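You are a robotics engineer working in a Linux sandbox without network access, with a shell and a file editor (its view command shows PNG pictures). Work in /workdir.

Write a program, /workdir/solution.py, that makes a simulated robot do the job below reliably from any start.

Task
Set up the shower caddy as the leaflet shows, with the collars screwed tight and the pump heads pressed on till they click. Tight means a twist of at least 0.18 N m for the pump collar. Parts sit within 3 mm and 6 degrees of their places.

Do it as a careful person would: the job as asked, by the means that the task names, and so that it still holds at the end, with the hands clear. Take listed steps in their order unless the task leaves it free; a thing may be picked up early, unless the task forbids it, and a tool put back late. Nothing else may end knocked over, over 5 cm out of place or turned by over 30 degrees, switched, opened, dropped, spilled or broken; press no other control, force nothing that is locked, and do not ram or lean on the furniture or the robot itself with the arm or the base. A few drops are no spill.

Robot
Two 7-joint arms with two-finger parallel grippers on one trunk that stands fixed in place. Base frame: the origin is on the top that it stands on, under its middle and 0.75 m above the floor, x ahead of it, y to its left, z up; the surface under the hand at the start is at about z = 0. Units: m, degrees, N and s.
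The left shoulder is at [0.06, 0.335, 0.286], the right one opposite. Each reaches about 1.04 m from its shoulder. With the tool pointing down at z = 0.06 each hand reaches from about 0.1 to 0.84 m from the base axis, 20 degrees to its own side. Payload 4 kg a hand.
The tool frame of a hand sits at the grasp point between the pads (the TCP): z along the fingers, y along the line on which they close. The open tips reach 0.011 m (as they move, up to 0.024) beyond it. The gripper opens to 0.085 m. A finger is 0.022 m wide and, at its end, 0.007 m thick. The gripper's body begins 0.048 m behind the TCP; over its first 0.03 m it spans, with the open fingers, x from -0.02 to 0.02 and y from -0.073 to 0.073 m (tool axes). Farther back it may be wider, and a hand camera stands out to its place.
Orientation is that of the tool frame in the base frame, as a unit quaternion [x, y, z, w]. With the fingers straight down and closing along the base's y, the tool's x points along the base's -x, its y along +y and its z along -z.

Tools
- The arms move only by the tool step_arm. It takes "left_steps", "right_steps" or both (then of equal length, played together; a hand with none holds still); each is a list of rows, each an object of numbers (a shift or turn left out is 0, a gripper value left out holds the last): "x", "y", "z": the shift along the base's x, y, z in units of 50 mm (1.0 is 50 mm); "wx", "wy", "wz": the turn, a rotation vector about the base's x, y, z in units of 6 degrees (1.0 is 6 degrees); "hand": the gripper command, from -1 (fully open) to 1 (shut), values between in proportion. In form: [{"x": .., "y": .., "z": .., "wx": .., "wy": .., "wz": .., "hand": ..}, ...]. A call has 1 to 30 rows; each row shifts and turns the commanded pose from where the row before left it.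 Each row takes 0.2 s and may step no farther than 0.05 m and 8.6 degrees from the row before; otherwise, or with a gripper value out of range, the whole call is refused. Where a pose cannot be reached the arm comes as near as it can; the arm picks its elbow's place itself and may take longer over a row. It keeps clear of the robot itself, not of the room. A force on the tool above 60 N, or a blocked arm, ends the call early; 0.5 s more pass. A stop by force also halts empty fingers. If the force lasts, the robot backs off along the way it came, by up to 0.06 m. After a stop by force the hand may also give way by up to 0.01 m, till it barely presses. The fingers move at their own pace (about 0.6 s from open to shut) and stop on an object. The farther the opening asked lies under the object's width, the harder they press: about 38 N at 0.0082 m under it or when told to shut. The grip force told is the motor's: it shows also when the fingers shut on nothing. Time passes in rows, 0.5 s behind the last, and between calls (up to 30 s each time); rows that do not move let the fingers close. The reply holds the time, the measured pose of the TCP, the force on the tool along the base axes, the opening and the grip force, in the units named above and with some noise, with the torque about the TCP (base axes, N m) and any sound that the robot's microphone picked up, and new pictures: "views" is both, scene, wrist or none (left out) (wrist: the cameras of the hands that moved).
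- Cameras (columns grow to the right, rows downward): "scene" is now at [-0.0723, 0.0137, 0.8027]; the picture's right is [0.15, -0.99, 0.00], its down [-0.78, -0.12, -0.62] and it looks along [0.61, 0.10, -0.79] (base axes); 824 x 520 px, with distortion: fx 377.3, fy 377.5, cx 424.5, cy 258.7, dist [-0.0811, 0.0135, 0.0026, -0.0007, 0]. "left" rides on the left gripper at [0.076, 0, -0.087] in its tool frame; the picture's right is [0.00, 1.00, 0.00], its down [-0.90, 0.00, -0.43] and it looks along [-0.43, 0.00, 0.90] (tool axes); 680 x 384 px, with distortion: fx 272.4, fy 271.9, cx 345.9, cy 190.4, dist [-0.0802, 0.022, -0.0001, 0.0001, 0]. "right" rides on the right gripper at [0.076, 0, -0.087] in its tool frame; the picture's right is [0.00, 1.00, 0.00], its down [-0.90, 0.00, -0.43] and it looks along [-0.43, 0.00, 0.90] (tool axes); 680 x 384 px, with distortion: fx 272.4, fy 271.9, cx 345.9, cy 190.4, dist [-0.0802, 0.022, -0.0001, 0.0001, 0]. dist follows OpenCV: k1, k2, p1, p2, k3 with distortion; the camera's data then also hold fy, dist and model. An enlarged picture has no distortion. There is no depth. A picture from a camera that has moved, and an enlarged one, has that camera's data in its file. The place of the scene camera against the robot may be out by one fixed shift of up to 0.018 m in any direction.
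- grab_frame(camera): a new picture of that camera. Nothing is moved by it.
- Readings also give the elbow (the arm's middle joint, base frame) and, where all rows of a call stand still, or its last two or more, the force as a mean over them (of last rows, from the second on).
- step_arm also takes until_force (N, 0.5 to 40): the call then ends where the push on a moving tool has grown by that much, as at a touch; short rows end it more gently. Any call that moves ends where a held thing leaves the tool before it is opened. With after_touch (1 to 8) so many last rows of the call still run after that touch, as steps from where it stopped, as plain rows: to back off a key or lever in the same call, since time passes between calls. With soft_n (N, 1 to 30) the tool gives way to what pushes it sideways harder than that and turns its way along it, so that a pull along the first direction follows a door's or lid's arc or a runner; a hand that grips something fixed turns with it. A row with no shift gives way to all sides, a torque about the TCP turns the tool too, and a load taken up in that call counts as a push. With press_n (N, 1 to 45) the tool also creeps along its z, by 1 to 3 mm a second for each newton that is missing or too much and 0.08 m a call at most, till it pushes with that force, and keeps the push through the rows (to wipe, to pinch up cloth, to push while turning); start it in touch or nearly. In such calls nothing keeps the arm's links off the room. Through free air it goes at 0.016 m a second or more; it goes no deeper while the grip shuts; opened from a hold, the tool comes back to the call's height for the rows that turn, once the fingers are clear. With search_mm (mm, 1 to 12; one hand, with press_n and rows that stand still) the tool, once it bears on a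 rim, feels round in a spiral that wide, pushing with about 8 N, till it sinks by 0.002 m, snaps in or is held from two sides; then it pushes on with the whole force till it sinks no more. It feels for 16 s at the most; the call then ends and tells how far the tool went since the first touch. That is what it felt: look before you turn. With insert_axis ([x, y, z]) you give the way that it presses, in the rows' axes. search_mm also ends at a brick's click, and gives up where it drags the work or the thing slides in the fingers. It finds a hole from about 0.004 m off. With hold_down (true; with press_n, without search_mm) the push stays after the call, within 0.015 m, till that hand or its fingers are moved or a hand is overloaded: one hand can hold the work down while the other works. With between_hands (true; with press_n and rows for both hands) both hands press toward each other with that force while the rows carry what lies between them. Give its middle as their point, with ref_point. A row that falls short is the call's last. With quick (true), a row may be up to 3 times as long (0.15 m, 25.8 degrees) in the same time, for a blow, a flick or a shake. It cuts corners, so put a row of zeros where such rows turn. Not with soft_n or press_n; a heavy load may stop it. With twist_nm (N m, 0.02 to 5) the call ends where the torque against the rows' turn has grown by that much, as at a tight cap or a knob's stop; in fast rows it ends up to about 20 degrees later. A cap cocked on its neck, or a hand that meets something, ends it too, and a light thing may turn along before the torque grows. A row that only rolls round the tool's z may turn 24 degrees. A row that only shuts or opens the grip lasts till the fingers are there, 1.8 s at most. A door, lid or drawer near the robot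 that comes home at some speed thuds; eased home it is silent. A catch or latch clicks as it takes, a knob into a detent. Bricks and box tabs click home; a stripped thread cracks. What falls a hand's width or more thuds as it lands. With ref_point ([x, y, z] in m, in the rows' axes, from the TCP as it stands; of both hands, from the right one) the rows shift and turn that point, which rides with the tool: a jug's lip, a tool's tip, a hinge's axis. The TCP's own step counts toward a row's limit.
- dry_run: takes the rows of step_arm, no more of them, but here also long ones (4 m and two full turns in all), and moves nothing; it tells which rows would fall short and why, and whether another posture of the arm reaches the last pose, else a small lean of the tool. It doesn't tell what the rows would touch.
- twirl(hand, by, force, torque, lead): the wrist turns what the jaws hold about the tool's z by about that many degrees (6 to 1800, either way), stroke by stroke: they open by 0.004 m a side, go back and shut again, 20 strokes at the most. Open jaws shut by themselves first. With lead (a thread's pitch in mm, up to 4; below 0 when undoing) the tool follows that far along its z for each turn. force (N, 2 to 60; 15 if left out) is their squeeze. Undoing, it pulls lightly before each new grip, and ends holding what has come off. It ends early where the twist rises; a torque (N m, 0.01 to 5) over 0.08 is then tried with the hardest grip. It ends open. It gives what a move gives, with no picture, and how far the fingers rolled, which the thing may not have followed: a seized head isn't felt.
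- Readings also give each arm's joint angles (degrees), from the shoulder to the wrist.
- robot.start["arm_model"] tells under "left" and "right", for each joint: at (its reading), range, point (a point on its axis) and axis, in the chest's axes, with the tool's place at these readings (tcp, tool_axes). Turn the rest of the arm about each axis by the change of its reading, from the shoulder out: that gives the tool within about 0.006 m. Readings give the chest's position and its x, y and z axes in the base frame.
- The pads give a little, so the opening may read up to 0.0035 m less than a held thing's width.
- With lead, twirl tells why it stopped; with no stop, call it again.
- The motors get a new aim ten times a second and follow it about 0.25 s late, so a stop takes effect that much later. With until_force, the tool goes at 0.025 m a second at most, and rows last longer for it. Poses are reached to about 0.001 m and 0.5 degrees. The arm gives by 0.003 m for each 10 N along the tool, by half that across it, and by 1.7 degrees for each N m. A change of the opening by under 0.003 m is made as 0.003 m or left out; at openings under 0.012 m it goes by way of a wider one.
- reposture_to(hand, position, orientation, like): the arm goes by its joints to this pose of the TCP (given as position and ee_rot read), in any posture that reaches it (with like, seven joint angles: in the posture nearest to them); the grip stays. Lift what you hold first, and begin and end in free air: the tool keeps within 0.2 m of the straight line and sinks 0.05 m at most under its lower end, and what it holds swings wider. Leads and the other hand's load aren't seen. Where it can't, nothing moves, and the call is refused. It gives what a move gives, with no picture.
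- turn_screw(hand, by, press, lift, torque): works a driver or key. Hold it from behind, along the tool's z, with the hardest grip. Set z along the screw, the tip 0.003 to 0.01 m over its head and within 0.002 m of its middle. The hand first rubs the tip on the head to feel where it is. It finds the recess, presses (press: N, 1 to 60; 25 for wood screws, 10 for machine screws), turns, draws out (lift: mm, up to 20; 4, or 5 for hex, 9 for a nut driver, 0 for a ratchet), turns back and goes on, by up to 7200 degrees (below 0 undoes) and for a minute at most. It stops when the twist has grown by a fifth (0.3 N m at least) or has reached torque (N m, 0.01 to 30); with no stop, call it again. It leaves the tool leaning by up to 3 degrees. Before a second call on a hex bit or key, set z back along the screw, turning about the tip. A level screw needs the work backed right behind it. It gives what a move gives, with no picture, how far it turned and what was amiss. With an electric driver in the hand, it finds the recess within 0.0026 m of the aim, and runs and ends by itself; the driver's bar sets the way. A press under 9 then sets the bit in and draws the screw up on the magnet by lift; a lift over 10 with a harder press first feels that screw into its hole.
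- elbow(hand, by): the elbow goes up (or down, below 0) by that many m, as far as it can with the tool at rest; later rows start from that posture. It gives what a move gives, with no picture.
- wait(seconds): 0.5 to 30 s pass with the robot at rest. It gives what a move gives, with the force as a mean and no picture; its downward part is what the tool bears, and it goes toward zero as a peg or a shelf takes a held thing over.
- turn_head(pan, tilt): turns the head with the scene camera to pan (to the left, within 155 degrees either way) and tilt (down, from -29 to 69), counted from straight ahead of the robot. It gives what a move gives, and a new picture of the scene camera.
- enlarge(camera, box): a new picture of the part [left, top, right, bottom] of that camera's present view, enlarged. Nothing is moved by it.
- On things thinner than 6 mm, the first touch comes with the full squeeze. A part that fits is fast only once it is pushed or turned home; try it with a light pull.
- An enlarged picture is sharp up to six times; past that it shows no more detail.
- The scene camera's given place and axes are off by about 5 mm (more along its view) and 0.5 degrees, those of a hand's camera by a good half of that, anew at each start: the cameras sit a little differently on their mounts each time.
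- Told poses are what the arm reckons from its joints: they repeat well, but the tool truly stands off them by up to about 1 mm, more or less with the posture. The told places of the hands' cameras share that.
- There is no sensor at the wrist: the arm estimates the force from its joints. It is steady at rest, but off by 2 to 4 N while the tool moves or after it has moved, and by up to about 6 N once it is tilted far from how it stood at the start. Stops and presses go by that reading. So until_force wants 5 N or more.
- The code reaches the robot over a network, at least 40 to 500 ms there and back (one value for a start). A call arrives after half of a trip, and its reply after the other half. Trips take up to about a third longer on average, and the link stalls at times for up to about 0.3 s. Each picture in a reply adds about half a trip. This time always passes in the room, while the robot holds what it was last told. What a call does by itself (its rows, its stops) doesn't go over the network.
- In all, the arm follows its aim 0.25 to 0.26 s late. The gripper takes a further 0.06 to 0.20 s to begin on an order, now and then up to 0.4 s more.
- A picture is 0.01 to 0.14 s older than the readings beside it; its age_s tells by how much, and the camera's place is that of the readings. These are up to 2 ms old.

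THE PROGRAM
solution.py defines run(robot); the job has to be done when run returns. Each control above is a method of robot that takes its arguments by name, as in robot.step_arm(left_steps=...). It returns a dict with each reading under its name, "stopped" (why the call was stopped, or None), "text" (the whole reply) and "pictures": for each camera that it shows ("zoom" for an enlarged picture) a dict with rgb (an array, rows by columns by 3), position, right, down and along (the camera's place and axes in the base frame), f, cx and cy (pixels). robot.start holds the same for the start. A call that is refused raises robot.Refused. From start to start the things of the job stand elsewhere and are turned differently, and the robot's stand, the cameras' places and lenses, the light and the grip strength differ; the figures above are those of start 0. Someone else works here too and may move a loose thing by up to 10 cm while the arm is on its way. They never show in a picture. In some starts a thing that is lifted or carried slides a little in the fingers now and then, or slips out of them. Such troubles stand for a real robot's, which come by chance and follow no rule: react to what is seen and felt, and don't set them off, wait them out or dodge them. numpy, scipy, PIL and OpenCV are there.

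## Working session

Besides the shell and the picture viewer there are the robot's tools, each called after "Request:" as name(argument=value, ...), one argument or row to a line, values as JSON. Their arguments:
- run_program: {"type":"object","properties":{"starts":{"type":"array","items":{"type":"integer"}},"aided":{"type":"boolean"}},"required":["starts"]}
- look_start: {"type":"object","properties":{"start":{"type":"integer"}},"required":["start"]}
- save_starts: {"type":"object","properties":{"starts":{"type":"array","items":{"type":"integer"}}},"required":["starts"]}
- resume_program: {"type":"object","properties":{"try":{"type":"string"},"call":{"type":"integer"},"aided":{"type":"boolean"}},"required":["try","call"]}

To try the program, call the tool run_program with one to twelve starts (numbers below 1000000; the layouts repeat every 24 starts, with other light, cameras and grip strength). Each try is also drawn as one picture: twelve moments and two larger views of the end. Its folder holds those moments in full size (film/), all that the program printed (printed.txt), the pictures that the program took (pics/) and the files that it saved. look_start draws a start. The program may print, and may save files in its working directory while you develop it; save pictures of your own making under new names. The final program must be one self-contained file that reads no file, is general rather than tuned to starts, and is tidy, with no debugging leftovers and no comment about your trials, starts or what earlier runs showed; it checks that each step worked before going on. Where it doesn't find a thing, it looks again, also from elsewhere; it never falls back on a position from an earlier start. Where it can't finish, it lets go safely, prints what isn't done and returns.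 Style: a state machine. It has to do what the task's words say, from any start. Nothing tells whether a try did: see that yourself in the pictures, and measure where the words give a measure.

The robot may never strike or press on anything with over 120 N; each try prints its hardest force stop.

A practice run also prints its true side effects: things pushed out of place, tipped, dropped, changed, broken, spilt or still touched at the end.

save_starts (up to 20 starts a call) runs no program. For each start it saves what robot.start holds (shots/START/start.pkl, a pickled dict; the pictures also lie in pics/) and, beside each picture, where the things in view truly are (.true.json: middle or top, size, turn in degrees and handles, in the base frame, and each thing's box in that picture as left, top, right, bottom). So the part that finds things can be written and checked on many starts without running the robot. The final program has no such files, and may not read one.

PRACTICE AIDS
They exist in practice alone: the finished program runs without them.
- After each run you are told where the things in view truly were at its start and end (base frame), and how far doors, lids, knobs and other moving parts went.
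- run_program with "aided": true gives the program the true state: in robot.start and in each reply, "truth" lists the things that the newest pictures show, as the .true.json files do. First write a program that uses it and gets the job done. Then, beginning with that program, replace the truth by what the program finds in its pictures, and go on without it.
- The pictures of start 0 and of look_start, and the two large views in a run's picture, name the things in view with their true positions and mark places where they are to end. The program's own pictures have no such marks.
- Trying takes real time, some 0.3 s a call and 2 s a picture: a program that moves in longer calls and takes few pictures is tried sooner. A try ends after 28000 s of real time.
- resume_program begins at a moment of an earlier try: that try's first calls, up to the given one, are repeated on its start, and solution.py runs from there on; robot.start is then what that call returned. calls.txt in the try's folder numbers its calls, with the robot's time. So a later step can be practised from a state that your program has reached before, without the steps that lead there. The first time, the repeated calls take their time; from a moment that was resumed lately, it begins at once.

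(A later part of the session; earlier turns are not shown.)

```bash
cd /workdir; cat src/a_geometry.py src/c_vision.py
```

```text
import contextlib
import enum
import functools
import heapq
import itertools
from dataclasses import dataclass, field, replace

import cv2
import numpy as np
from scipy.spatial import ConvexHull
from scipy.spatial.transform import Rotation


# ----------------------------------------------------------------- geometry

MM = 0.001
X, Y, Z = np.eye(3)


def norm(v):
    return np.sqrt(np.einsum("...i,...i", v, v))


def unit(v):
    return v / np.maximum(norm(v), 1e-12)[..., None]


def rotation_of(vector):
    """Rotation matrix, or a stack of them, from rotation vectors."""
    return Rotation.from_rotvec(vector.reshape(-1, 3)).as_matrix().reshape(vector.shape + (3,))


def turn(axis, degrees):
    return rotation_of(np.radians(degrees)[..., None] * np.asarray(axis))


def frame(position=(0, 0, 0), rotation=np.eye(3)):
    """Pose as a 4 x 4 matrix; stacks of positions and rotations give a stack."""
    position, rotation = np.asarray(position, float), np.asarray(rotation, float)
    pose = np.zeros(np.broadcast_shapes(position.shape[:-1], rotation.shape[:-2]) + (4, 4))
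    pose[..., :3, :3], pose[..., :3, 3], pose[..., 3, 3] = rotation, position, 1
    return pose


def at(x=0.0, y=0.0, z=0.0, yaw=0.0):
    """Pose from millimetres and degrees."""
    return frame(np.array([x, y, z]) * MM, turn(Z, yaw))


def inverse(pose):
    back = np.swapaxes(pose[..., :3, :3], -1, -2)
    return frame(-(back @ pose[..., :3, 3:])[..., 0], back)


def spin(pose, vectors):
    return vectors @ np.swapaxes(pose[..., :3, :3], -1, -2)


def apply(pose, points):
    return spin(pose, points) + (pose[..., None, :3, 3] if pose.ndim > 2 else pose[:3, 3])


def shifted(pose, by):
    return frame(pose[..., :3, 3] + by, pose[..., :3, :3])


def nudged(pose, twist):
    """The pose shifted by twist[:3] and turned about its origin by twist[3:], in base axes."""
    return frame(pose[..., :3, 3] + twist[..., :3], rotation_of(twist[..., 3:]) @ pose[..., :3, :3])


def difference(to, start):
    """The twist that nudges start onto to."""
    rotation = Rotation.from_matrix(to[:3, :3] @ start[:3, :3].T)
    return np.r_[to[:3, 3] - start[:3, 3], rotation.as_rotvec()]


def angle_between(a, b):
    return np.degrees(np.arccos(np.clip((unit(a) * unit(b)).sum(-1), -1, 1)))


def heading(vector):
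    return np.degrees(np.arctan2(vector[..., 1], vector[..., 0]))


def wrapped(degrees):
    return (degrees + 180) % 360 - 180


def spaced(low, high, step):
    """Middles of equal cells, none longer than step."""
    count = max(1, int(np.ceil((high - low) / step - 1e-6)))
    return low + (np.arange(count) + 0.5) * (high - low) / count


class Solids:
    """A set of boxes and cylinders (about their z) for ray casting and clearance."""

    def __init__(self, poses=(), halves=(), rounds=()):
        self.poses = np.reshape(poses, (-1, 4, 4)).astype(float)
        self.halves = np.reshape(halves, (-1, 3)).astype(float)
        self.rounds = np.array(rounds, bool)

    def __add__(self, other):
        return Solids(np.concatenate([self.poses, other.poses]),
                      np.concatenate([self.halves, other.halves]),
                      np.concatenate([self.rounds, other.rounds]))

    def __len__(self):
        return len(self.poses)

    def moved(self, pose):
        return Solids(pose @ self.poses, self.halves, self.rounds)

    def grown(self, by):
        return Solids(self.poses, np.maximum(self.halves + by, 1e-5), self.rounds)

    def only(self, keep):
        return Solids(self.poses[keep], self.halves[keep], self.rounds[keep])

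    def local(self, points):
        """The points in each solid's own axes, as three arrays of solids by points."""
        back = np.moveaxis(inverse(self.poses)[:, :3], 1, 0).astype(np.float32)
        return back[..., :3] @ points.T.astype(np.float32) + back[..., 3:]

    def distances(self, points):
        """Signed distances, solids by points."""
        out = np.abs(self.local(points))
        out[0, self.rounds] = np.hypot(*out[:2, self.rounds])
        out -= self.halves.T[..., None]
        out[1, self.rounds] = -1
        return np.sqrt(np.square(np.maximum(out, 0)).sum(0)) + np.minimum(out.max(0), 0)

    def near(self, points, reach):
        """Those that may come within reach of the points."""
        middle = (points.min(0) + points.max(0)) / 2
        return self.only(self.distances(middle[None])[:, 0] < norm(points - middle).max() + reach)

    def entries(self, eye, points):
        """Fraction of the way from eye to each point at which each solid is entered (inf: missed)."""
        start, halves = self.local(eye[None]), self.halves.T[..., None].astype(np.float32)
        way = self.local(points) - start
        way[np.abs(way) < 1e-9] = 1e-9
        middle, half = -start / way, halves / np.abs(way)
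        s, w = start[:2, self.rounds], way[:2, self.rounds]
        speed = (w * w).sum(0)
        gap = halves[0, self.rounds] ** 2 - (s[0] * w[1] - s[1] * w[0]) ** 2 / speed
        middle[0, self.rounds] = -(s * w).sum(0) / speed
        half[0, self.rounds] = np.sign(gap) * np.sqrt(np.abs(gap) / speed)
        enter, leave = (middle - half).max(0), (middle + half).min(0)
        return np.where((enter < leave) & (enter > 0), enter, np.inf)

    def hide(self, eye, points):
        return (self.entries(eye, points) < 1).any(0)


class Shape:
    """A rigid model built in millimetres: solids, edge samples and coloured surface samples."""

    def __init__(self, colours="", step=3.0, trust=1.0):
        self.colours, self.step = frozenset(colours.split()), step
        self.trust = trust  # weight of the colour against the edges
        self.solids = Solids()
        self.edges = np.zeros((0, 14))  # core point, tangent, two face normals, radius, owner
        self.skin = np.zeros((0, 7))  # point, normal, area
        self.hull = np.zeros((0, 3))
        self.hollow = None  # finer solids, where a finger may reach inside

    @property
    def middle(self):
        return (self.hull.min(0) + self.hull.max(0)) / 2

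    @property
    def radius(self):
        return norm(self.hull - self.middle).max()

    def cloud(self):
        return surface_points(self.solids, np.full(len(self.solids), 0.008))[0]

    def add_edge(self, points, tangent, first, second, radius=0.0):
        rows = np.zeros((len(points), 14))
        rows[:, :3], rows[:, 3:6], rows[:, 6:9], rows[:, 9:12] = points * MM, tangent, first, second
        rows[:, 12:] = radius * MM, len(self.solids) - 1
        self.edges = np.vstack([self.edges, rows])

    def add_skin(self, points, normal, area):
        rows = np.zeros((len(points), 7))
        rows[:, :3], rows[:, 3:6], rows[:, 6] = points * MM, normal, area
        self.skin = np.vstack([self.skin, rows])

    def box(self, size, middle, upright=0.0, level=0.0, axes=np.eye(3), drawn=True):
        """A box; upright and level are the radii of its z edges and of the others."""
        half, middle = np.array(size) / 2, np.array(middle, float)
        self.solids += Solids(frame(middle * MM, axes), half * MM, [False])
        corners = np.array(list(itertools.product((-1, 1), repeat=3)))
        self.hull = np.vstack([self.hull, (corners * (half - 0.4 * level) @ axes.T + middle) * MM])
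        for i in range(3 if drawn else 0):
            j, k = (i + 1) % 3, (i + 2) % 3
            radius, trim = (upright, level) if i == 2 else (level, upright)
            run = spaced(trim - half[i], half[i] - trim, self.step)[:, None] * axes[:, i]
            for a, b in itertools.product((-1, 1), repeat=2):
                core = middle + a * (half[j] - radius) * axes[:, j] + b * (half[k] - radius) * axes[:, k]
                self.add_edge(core + run, axes[:, i], a * axes[:, j], b * axes[:, k], radius)
            cells = np.array(list(itertools.product(*(spaced(-half[n], half[n], 2.5 * self.step) for n in (j, k)))))
            for a in (-1, 1):
                face = middle + a * half[i] * axes[:, i] + cells @ axes[:, [j, k]].T
                self.add_skin(face, a * axes[:, i], 4 * half[j] * half[k] / len(cells))
        return self

    def outline(self, size, middle, axes=np.eye(3)):
        """The rim of a rectangular pocket, or the border of a label, on the last solid."""
        half = np.array(size) / 2
        for i, a in itertools.product((0, 1), (-1, 1)):
            run = spaced(-half[i], half[i], self.step)[:, None] * axes[:, i]
            points = np.array(middle) + a * half[1 - i] * axes[:, 1 - i] + run
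            self.add_edge(points, axes[:, i], axes[:, 2], axes[:, 2])
        local = np.abs((self.skin[:, :3] / MM - middle) @ axes)
        self.skin = self.skin[~(local < np.r_[half, 0.1]).all(1)]
        return self

    def circle(self, radius, middle, up, axes=np.eye(3), sunk=False):
        angles = spaced(0, 2 * np.pi, min(self.step / radius, 0.4))
        rim = np.c_[np.cos(angles), np.sin(angles)] @ axes[:, :2].T
        face = up * axes[:, 2]
        self.add_edge(middle + radius * rim, np.cross(axes[:, 2], rim), face if sunk else rim, face)

    def cylinder(self, diameter, low, high, base=(0, 0, 0), axes=np.eye(3), rims=(-1, 1), drawn=True):
        radius, axis, base = diameter / 2, axes[:, 2], np.array(base, float)
        self.solids += Solids(frame((base + (low + high) / 2 * axis) * MM, axes),
                              np.array([radius, radius, (high - low) / 2]) * MM, [True])
        ring = spin(frame(rotation=axes), turn(Z, np.arange(0, 360, 30.0))[:, :, 0])
        for up, level in ((-1, low), (1, high)):
            self.hull = np.vstack([self.hull, (base + level * axis + radius * ring) * MM])
            if drawn and up in rims:
                self.circle(radius, base + level * axis, up, axes)
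                self.add_skin(base + level * axis + 0.7 * radius * ring, up * axis, np.pi * radius ** 2 / 12)
        if drawn:
            for side in (-1, 1):
                self.add_edge(base + spaced(low, high, self.step)[:, None] * axis, side * axis, 0, 0, radius)
            levels = spaced(low, high, 2.5 * self.step)
            for level in levels:
                self.add_skin(base + level * axis + radius * ring, ring,
                              np.pi * diameter * (high - low) / 12 / len(levels))
        return self

    def bore(self, diameter, level, up):
        """The mouth of a hole along z in the last solid."""
        self.circle(diameter / 2, level * Z, up, sunk=True)
        return self

    def contour(self, pose, eye, edges=None):
        """Edge points, tangents and outward normals as seen from eye, with which face it and which are borders."""
        edges = self.edges if edges is None else edges
        core, along = apply(pose, edges[:, :3]), spin(pose, edges[:, 3:6])
        first, second, radius = spin(pose, edges[:, 6:9]), spin(pose, edges[:, 9:12]), edges[:, 12]
        ray = core - eye
        across = np.cross(along, ray)
        out = unit(across)
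        out *= np.where((out * (first + second)).sum(-1) < 0, -1, 1)[..., None]
        sees = [(normal * ray).sum(-1) + radius <= 0 for normal in (first, second)]
        barrel = ~edges[:, 6:9].any(1)
        border = (sees[0] != sees[1]) | barrel
        swell = 1 / np.sqrt(np.maximum(1 - (radius / np.maximum(norm(across), 1e-6)) ** 2, 0.5))
        point = core + radius[:, None] * np.where(border[..., None], out * swell[..., None], unit(first + second))
        facing = (border | sees[0] & (radius < 1.6 * MM)) & (norm(across) > 0.2 * norm(ray))
        return point, along, out, facing, border


# ------------------------------------------------------------------- vision

# Colours relative to the table's, as (brightness, red over green, blue over green) in logarithms:
# the share of the picture, the mean, and the lower triangle of the spread.
COLOURS = {
    "table": (4, -0.01, 0.00, 0.00, 0.160, -0.002, 0.015, 0.005, -0.001, 0.017),
    "wood": (3, 0.04, 0.17, -0.14, 0.177, -0.008, 0.023, 0.013, -0.010, 0.024),
    "floor": (1, -1.15, 0.42, -0.12, 0.250, 0, 0.080, 0, 0, 0.060),
    "other": (1, -0.60, 0.10, -0.05, 0.600, 0, 0.400, 0, 0, 0.400),
    "grey": (1, -0.33, 0.05, 0.09, 0.141, 0.004, 0.015, 0.004, 0.001, 0.018),
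    "white": (1, 0.11, 0.09, 0.01, 0.182, -0.020, 0.026, 0.029, -0.021, 0.027),
    "black": (1, -0.78, 0.13, -0.03, 0.254, 0.000, 0.043, -0.010, -0.074, 0.040),
    "chrome": (0.5, -0.41, 0.11, 0.02, 0.332, -0.025, 0.030, 0.028, -0.038, 0.032),
    "bristle": (0.5, -0.46, 0.24, -0.28, 0.299, -0.013, 0.070, 0.021, -0.101, 0.036),
    "timber": (1, -0.25, 0.30, -0.38, 0.310, -0.034, 0.025, 0.062, -0.042, 0.049),
    "green": (1, 0.03, -0.05, -0.23, 0.200, -0.007, 0.032, 0.020, 0.008, 0.029),
    "teal": (1, -0.50, -0.53, -0.02, 0.274, 0.062, 0.268, 0.010, -0.029, 0.032),
    "purple": (1, -0.41, 0.38, 0.57, 0.233, -0.021, 0.085, -0.023, 0.140, 0.098),
    "orange": (1, -0.51, 0.57, -0.58, 0.271, -0.048, 0.089, 0.075, -0.146, 0.098),
}


@dataclass
class Camera:
    """What is learnt about a camera: the error of its told pose and the colour in which it shows the table."""
    mount: np.ndarray = field(default_factory=lambda: np.eye(4))
    table: np.ndarray = None
    slop: float = 0.0  # how far its pictures may disagree with where the hands reckon they are

    def balance(self, views):
        """Take the commonest pale green in the working area for the table."""
        area = np.array(list(itertools.product(spaced(0.25, 0.7, 0.01), spaced(-0.55, 0.55, 0.01), [0.0])))
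        samples = []
        for view in views:
            pixels, _ = view.project(area)
            x, y = pixels[view.contains(pixels) & ~view.robot.hide(view.eye, area)].astype(int).T
            samples.append(np.log(view.rgb[y, x] + 10.0))
        samples = np.vstack(samples)
        tints, tint = samples[:, [0, 2]] - samples[:, 1:2], np.array([-0.04, -0.1])
        prior = np.exp(-0.5 * norm((tints - tint) / (0.08, 0.15)) ** 2)
        prior *= samples[:, 1] > np.quantile(samples[:, 1], 0.3)
        for width in (0.06, 0.04, 0.03, 0.03, 0.03):
            weight = prior * np.exp(-0.5 * (norm(tints - tint) / width) ** 2) + 1e-12
            tint = weight @ tints / weight.sum()
        self.table = weight @ samples / weight.sum()


class View:
    """One picture with its camera and with the robot's own solids as they stood."""

    def __init__(self, picture, camera, robot=Solids()):
        self.rgb = np.ascontiguousarray(picture["rgb"])
        left, _, right = np.linalg.svd(np.c_[picture["right"], picture["down"], picture["along"]])
        self.told = frame(picture["position"], left @ right)
        self.camera, self.robot = camera, robot
        self.focal = np.array([picture["f"], picture.get("fy", picture["f"])])
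        self.middle = np.array([picture["cx"], picture["cy"]])
        self.lens = np.array(picture.get("dist", np.zeros(5)), float)
        self.size = np.array(self.rgb.shape[1::-1])
        self.cache = {}

    @property
    def pose(self):
        return self.told @ self.camera.mount

    @property
    def eye(self):
        return self.pose[:3, 3]

    def project(self, points):
        """Pixel places and depths."""
        pose = self.pose
        local = (points - pose[:3, 3]) @ pose[:3, :3]
        depth = np.maximum(local[..., 2], 1e-3)
        flat = local[..., :2] / depth[..., None]
        if self.lens.any():
            k1, k2, p1, p2, _ = self.lens
            x, y = flat[..., 0], flat[..., 1]
            r2 = np.minimum(x * x + y * y, 4)
            flat = flat * (1 + r2 * (k1 + k2 * r2))[..., None] + np.stack(
                [2 * p1 * x * y + p2 * (r2 + 2 * x * x), p1 * (r2 + 2 * y * y) + 2 * p2 * x * y], -1)
        return flat * self.focal + self.middle, depth

    def rays(self, pixels):
        """Directions of unit depth through the pixels."""
        flat = ((pixels - self.middle) / self.focal).reshape(-1, 1, 2)
        flat = cv2.undistortPoints(flat, np.eye(3), self.lens)[:, 0]
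        return spin(self.pose, np.c_[flat, np.ones(len(flat))])

    def contains(self, pixels, margin=2):
        return ((pixels > margin) & (pixels < self.size - 1 - margin)).all(-1)

    def box_round(self, points):
        """The part of the picture that shows the points, no smaller than is sharp when enlarged; else the whole."""
        pixels, _ = self.project(points)
        low, high = np.maximum(pixels.min(0), 0), np.minimum(pixels.max(0), self.size)
        if (high - low).min() < 4:
            low, high = 0, self.size
        half = np.clip((high - low) / 2 + 3, self.size / 11, self.size / 2)
        middle = np.clip((low + high) / 2, half, self.size - half)
        return np.r_[middle - half, middle + half].astype(int).tolist()

    def cached(self, key, make):
        if key not in self.cache:
            self.cache[key] = make()
        return self.cache[key]

    def slopes(self, blur):
        """Colour gradients along x and y, as step heights relative to the local brightness."""
        def make():
            smooth = cv2.GaussianBlur(self.rgb.astype(np.float32), (0, 0), blur)
            level = cv2.GaussianBlur(smooth.mean(2), (0, 0), 2 + 2 * blur)[..., None] + 30
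            gain = np.float32(2.5 * np.hypot(blur, 1) / 8) / level
            return [cv2.Sobel(smooth, -1, *order) * gain for order in ((1, 0), (0, 1))]
        return self.cached(("slopes", blur), make)

    def classify(self):
        """Each colour's chance at each pixel, in 255ths; a clipped channel counts as at least that bright."""
        smooth = cv2.GaussianBlur(self.rgb.astype(np.float32), (0, 0), 0.8)
        red, green, blue = cv2.split(np.log(smooth + 10) - self.camera.table.astype(np.float32))
        light, warm, cool = (red + green + blue) / 3, red - green, blue - green
        clipped = smooth[..., 0] > 248, smooth[..., 1] > 248
        chances = {}
        for name, (share, l, w, c, ll, wl, ww, cl, cw, cc) in COLOURS.items():
            first = (light - l) / ll
            second, third = warm - w - wl * first, cool - c - cl * first
            second = np.where(clipped[0] & (second < 0), 0.2 * second, second) / ww
            third = (np.where(clipped[1] & (third > 0), 0.3 * third, third) - cw * second) / cc
            chances[name] = share / (ll * ww * cc) / np.square(np.square(5 + first ** 2 + second ** 2 + third ** 2))
        total = sum(chances.values())
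        return {name: (255 * chance / total).astype(np.uint8) for name, chance in chances.items()}

    def chance(self, colours):
        chances = self.cached("chances", self.classify)
        return sum(chances[name] for name in colours) * np.float32(1 / 255)


def sample(image, pixels):
    """Bilinear values at a 2-D array of pixel places."""
    return cv2.remap(image, pixels.astype(np.float32), None, cv2.INTER_LINEAR, borderMode=cv2.BORDER_REPLICATE)


@dataclass
class Match:
    """Model edge points of one view with the picture's edges across them."""
    points: np.ndarray
    normals: np.ndarray
    offsets: np.ndarray  # candidate places along each normal
    strengths: np.ndarray
    grain: np.ndarray  # how coarse the picture is at each point
    rows: np.ndarray

    def nearest(self, moved, width):
        """Offset and support of the most plausible edge, once the points have moved so far."""
        width = np.hypot(width, 0.6 * self.grain)[:, None]
        support = self.strengths * np.exp(-0.5 * ((self.offsets - moved[:, None]) / width) ** 2)
        best = support.argmax(1)[:, None]
        return np.take_along_axis(self.offsets, best, 1)[:, 0], np.take_along_axis(support, best, 1)[:, 0]


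def match_edges(view, shape, pose, others, reach):
    """Search the picture across each visible model edge, up to reach to either side."""
    eye = view.eye
    point, along, out, facing, _ = shape.contour(pose, eye)
    pixel, depth = view.project(point)
    rows = np.flatnonzero(facing & view.contains(pixel, 4))
    if len(rows):
        own = shape.solids.moved(pose).grown(-0.3 * MM).entries(eye, point[rows]) < 1
        own[shape.edges[rows, 13].astype(int), np.arange(len(rows))] = False
        hiders = others + view.robot
        hiders = hiders.near(np.vstack([eye, point[rows]]), 0)
        rows = rows[~own.any(0) & ~hiders.hide(eye, point[rows])]
    if len(rows) < 4:
        return None
    point, out, pixel = point[rows], out[rows], pixel[rows]
    tangent = unit(view.project(point + 1e-4 * along[rows])[0] - pixel)
    normal = tangent[:, ::-1] * (1, -1)
    scale = ((view.project(point + 1e-4 * out)[0] - pixel) * normal).sum(1) / 1e-4
    normal, scale = normal * np.sign(scale)[:, None], np.abs(scale)
    span = max(reach * np.median(scale), 3.0)
    blur = 0.8 if span < 10 else 1.5 if span < 24 else 2.6
    steps = np.linspace(-span, span, 2 * int(np.ceil(span / (0.6 * blur))) + 1)
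    places = pixel[:, None] + steps[:, None] * normal[:, None]
    gx, gy = (sample(image, places) for image in view.slopes(blur))
    crossing = norm(gx * normal[:, :1, None] + gy * normal[:, 1:, None])
    response = crossing - norm(gx * tangent[:, :1, None] + gy * tangent[:, 1:, None])
    before, here, after = crossing[:, :-2], crossing[:, 1:-1], crossing[:, 2:]
    peak = (here >= before) & (here > after)
    fine = np.where(peak, (before - after) / np.minimum(2 * (before - 2 * here + after), -1e-9), 0)
    height = np.clip(response[:, 1:-1] - 0.02, 0, None) * peak
    strengths = height / (height + 0.06) * (0.5 + 0.5 * height / (height.max(1, keepdims=True) + 1e-6))
    offsets = (steps[1:-1] + fine * (steps[1] - steps[0])) / scale[:, None]
    return Match(point, out, offsets, strengths, np.hypot(1 / scale, view.camera.slop), rows)


def levers(match, origin):
    """How a twist about origin moves the matched points along their normals."""
    return np.c_[match.normals, np.cross(match.points - origin, match.normals)]


def weights(match, support):
    return support / (np.hypot(0.5 * match.grain, 0.25 * MM) ** 2 * 4)


def refine(shape, pose, views, others, doubt, reaches=(6, 3, 1.5), axes=None):
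    """Align the model's edges with all views. doubt: deviations (mm, degrees) in the given axes or the pose's."""
    axes = np.kron(np.eye(2), pose[:3, :3] if axes is None else axes)
    prior = axes @ np.diag(np.r_[np.array(doubt[:3]) * MM, np.radians(doubt[3:])] ** -2) @ axes.T
    anchor, matches = pose, []
    for reach in np.array(reaches) * MM:
        matches = [m for m in (match_edges(v, shape, pose, others, reach) for v in views) if m]
        arms = [levers(m, pose[:3, 3]) for m in matches]
        twist, pull = np.zeros(6), prior @ difference(anchor, pose)
        for width in reach * np.array([0.6, 0.45, 0.3, 0.2, 0.2]):
            stiffness, force = prior.copy(), pull.copy()
            for match, arm in zip(matches, arms):
                offset, support = match.nearest(arm @ twist, width)
                weighted = arm.T * weights(match, support)
                stiffness += weighted @ arm
                force += weighted @ offset
            twist = np.linalg.solve(stiffness, force)
        pose = nudged(pose, twist)
    return pose


def edge_support(shape, pose, views, others, width=0.6):
    """Mean support of the visible model edges, and how many views' worth of them there are."""
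    matches = [m for m in (match_edges(v, shape, pose, others, 3 * width * MM) for v in views) if m]
    support = np.concatenate([[]] + [m.nearest(np.zeros(len(m.rows)), width * MM)[1] for m in matches])
    return support.sum() / (len(support) + 5), len(support) / (0.4 * len(shape.edges))


def calibrate(things, views, others, reaches=(8, 5, 3, 2, 1.5, 1.5)):
    """Fit the cameras' mounts together with (shape, pose) things that lie flat on the table."""
    mounts = list({id(v.camera): v.camera.mount for v in views}.values())
    poses = [pose for _, pose in things]
    count = 6 * (len(poses) + len(mounts))
    flat = np.r_[1, 1, 0.1 * MM, np.radians([0.03, 0.03, 90])]
    loose = np.r_[np.full(3, 4 * MM), np.radians(np.full(3, 0.5))]
    prior = np.r_[np.tile(flat, len(poses)), np.tile(loose, len(mounts))] ** -2
    for reach in np.array(reaches) * MM:
        state = np.concatenate([difference(pose, start) for pose, (_, start) in zip(poses, things)]
                               + [difference(mount, np.eye(4)) for mount in mounts])
        terms = []
        for (i, (shape, _)), view in itertools.product(enumerate(things), views):
            match = match_edges(view, shape, poses[i], others, reach)
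            if match:
                arm = np.zeros((len(match.rows), count))
                j = len(poses) + [id(m) for m in mounts].index(id(view.camera.mount))
                arm[:, 6 * i:6 * i + 6] = levers(match, poses[i][:3, 3])
                arm[:, 6 * j:6 * j + 6] = -levers(match, view.eye) @ np.kron(np.eye(2), view.told[:3, :3])
                terms.append((match, arm))
        step = np.zeros(count)
        for width in reach * np.array([0.6, 0.45, 0.3, 0.2, 0.2]):
            stiffness, force = np.diag(prior), -prior * state
            for match, arm in terms:
                offset, support = match.nearest(arm @ step, width)
                weighted = arm.T * weights(match, support) * 0.05
                stiffness += weighted @ arm
                force += weighted @ offset
            step = np.linalg.solve(stiffness, force)
        poses = [nudged(pose, twist) for pose, twist in zip(poses, step.reshape(-1, 6))]
        for mount, twist in zip(mounts, step.reshape(-1, 6)[len(poses):]):
            mount[:] = nudged(mount, twist)
    return poses
```

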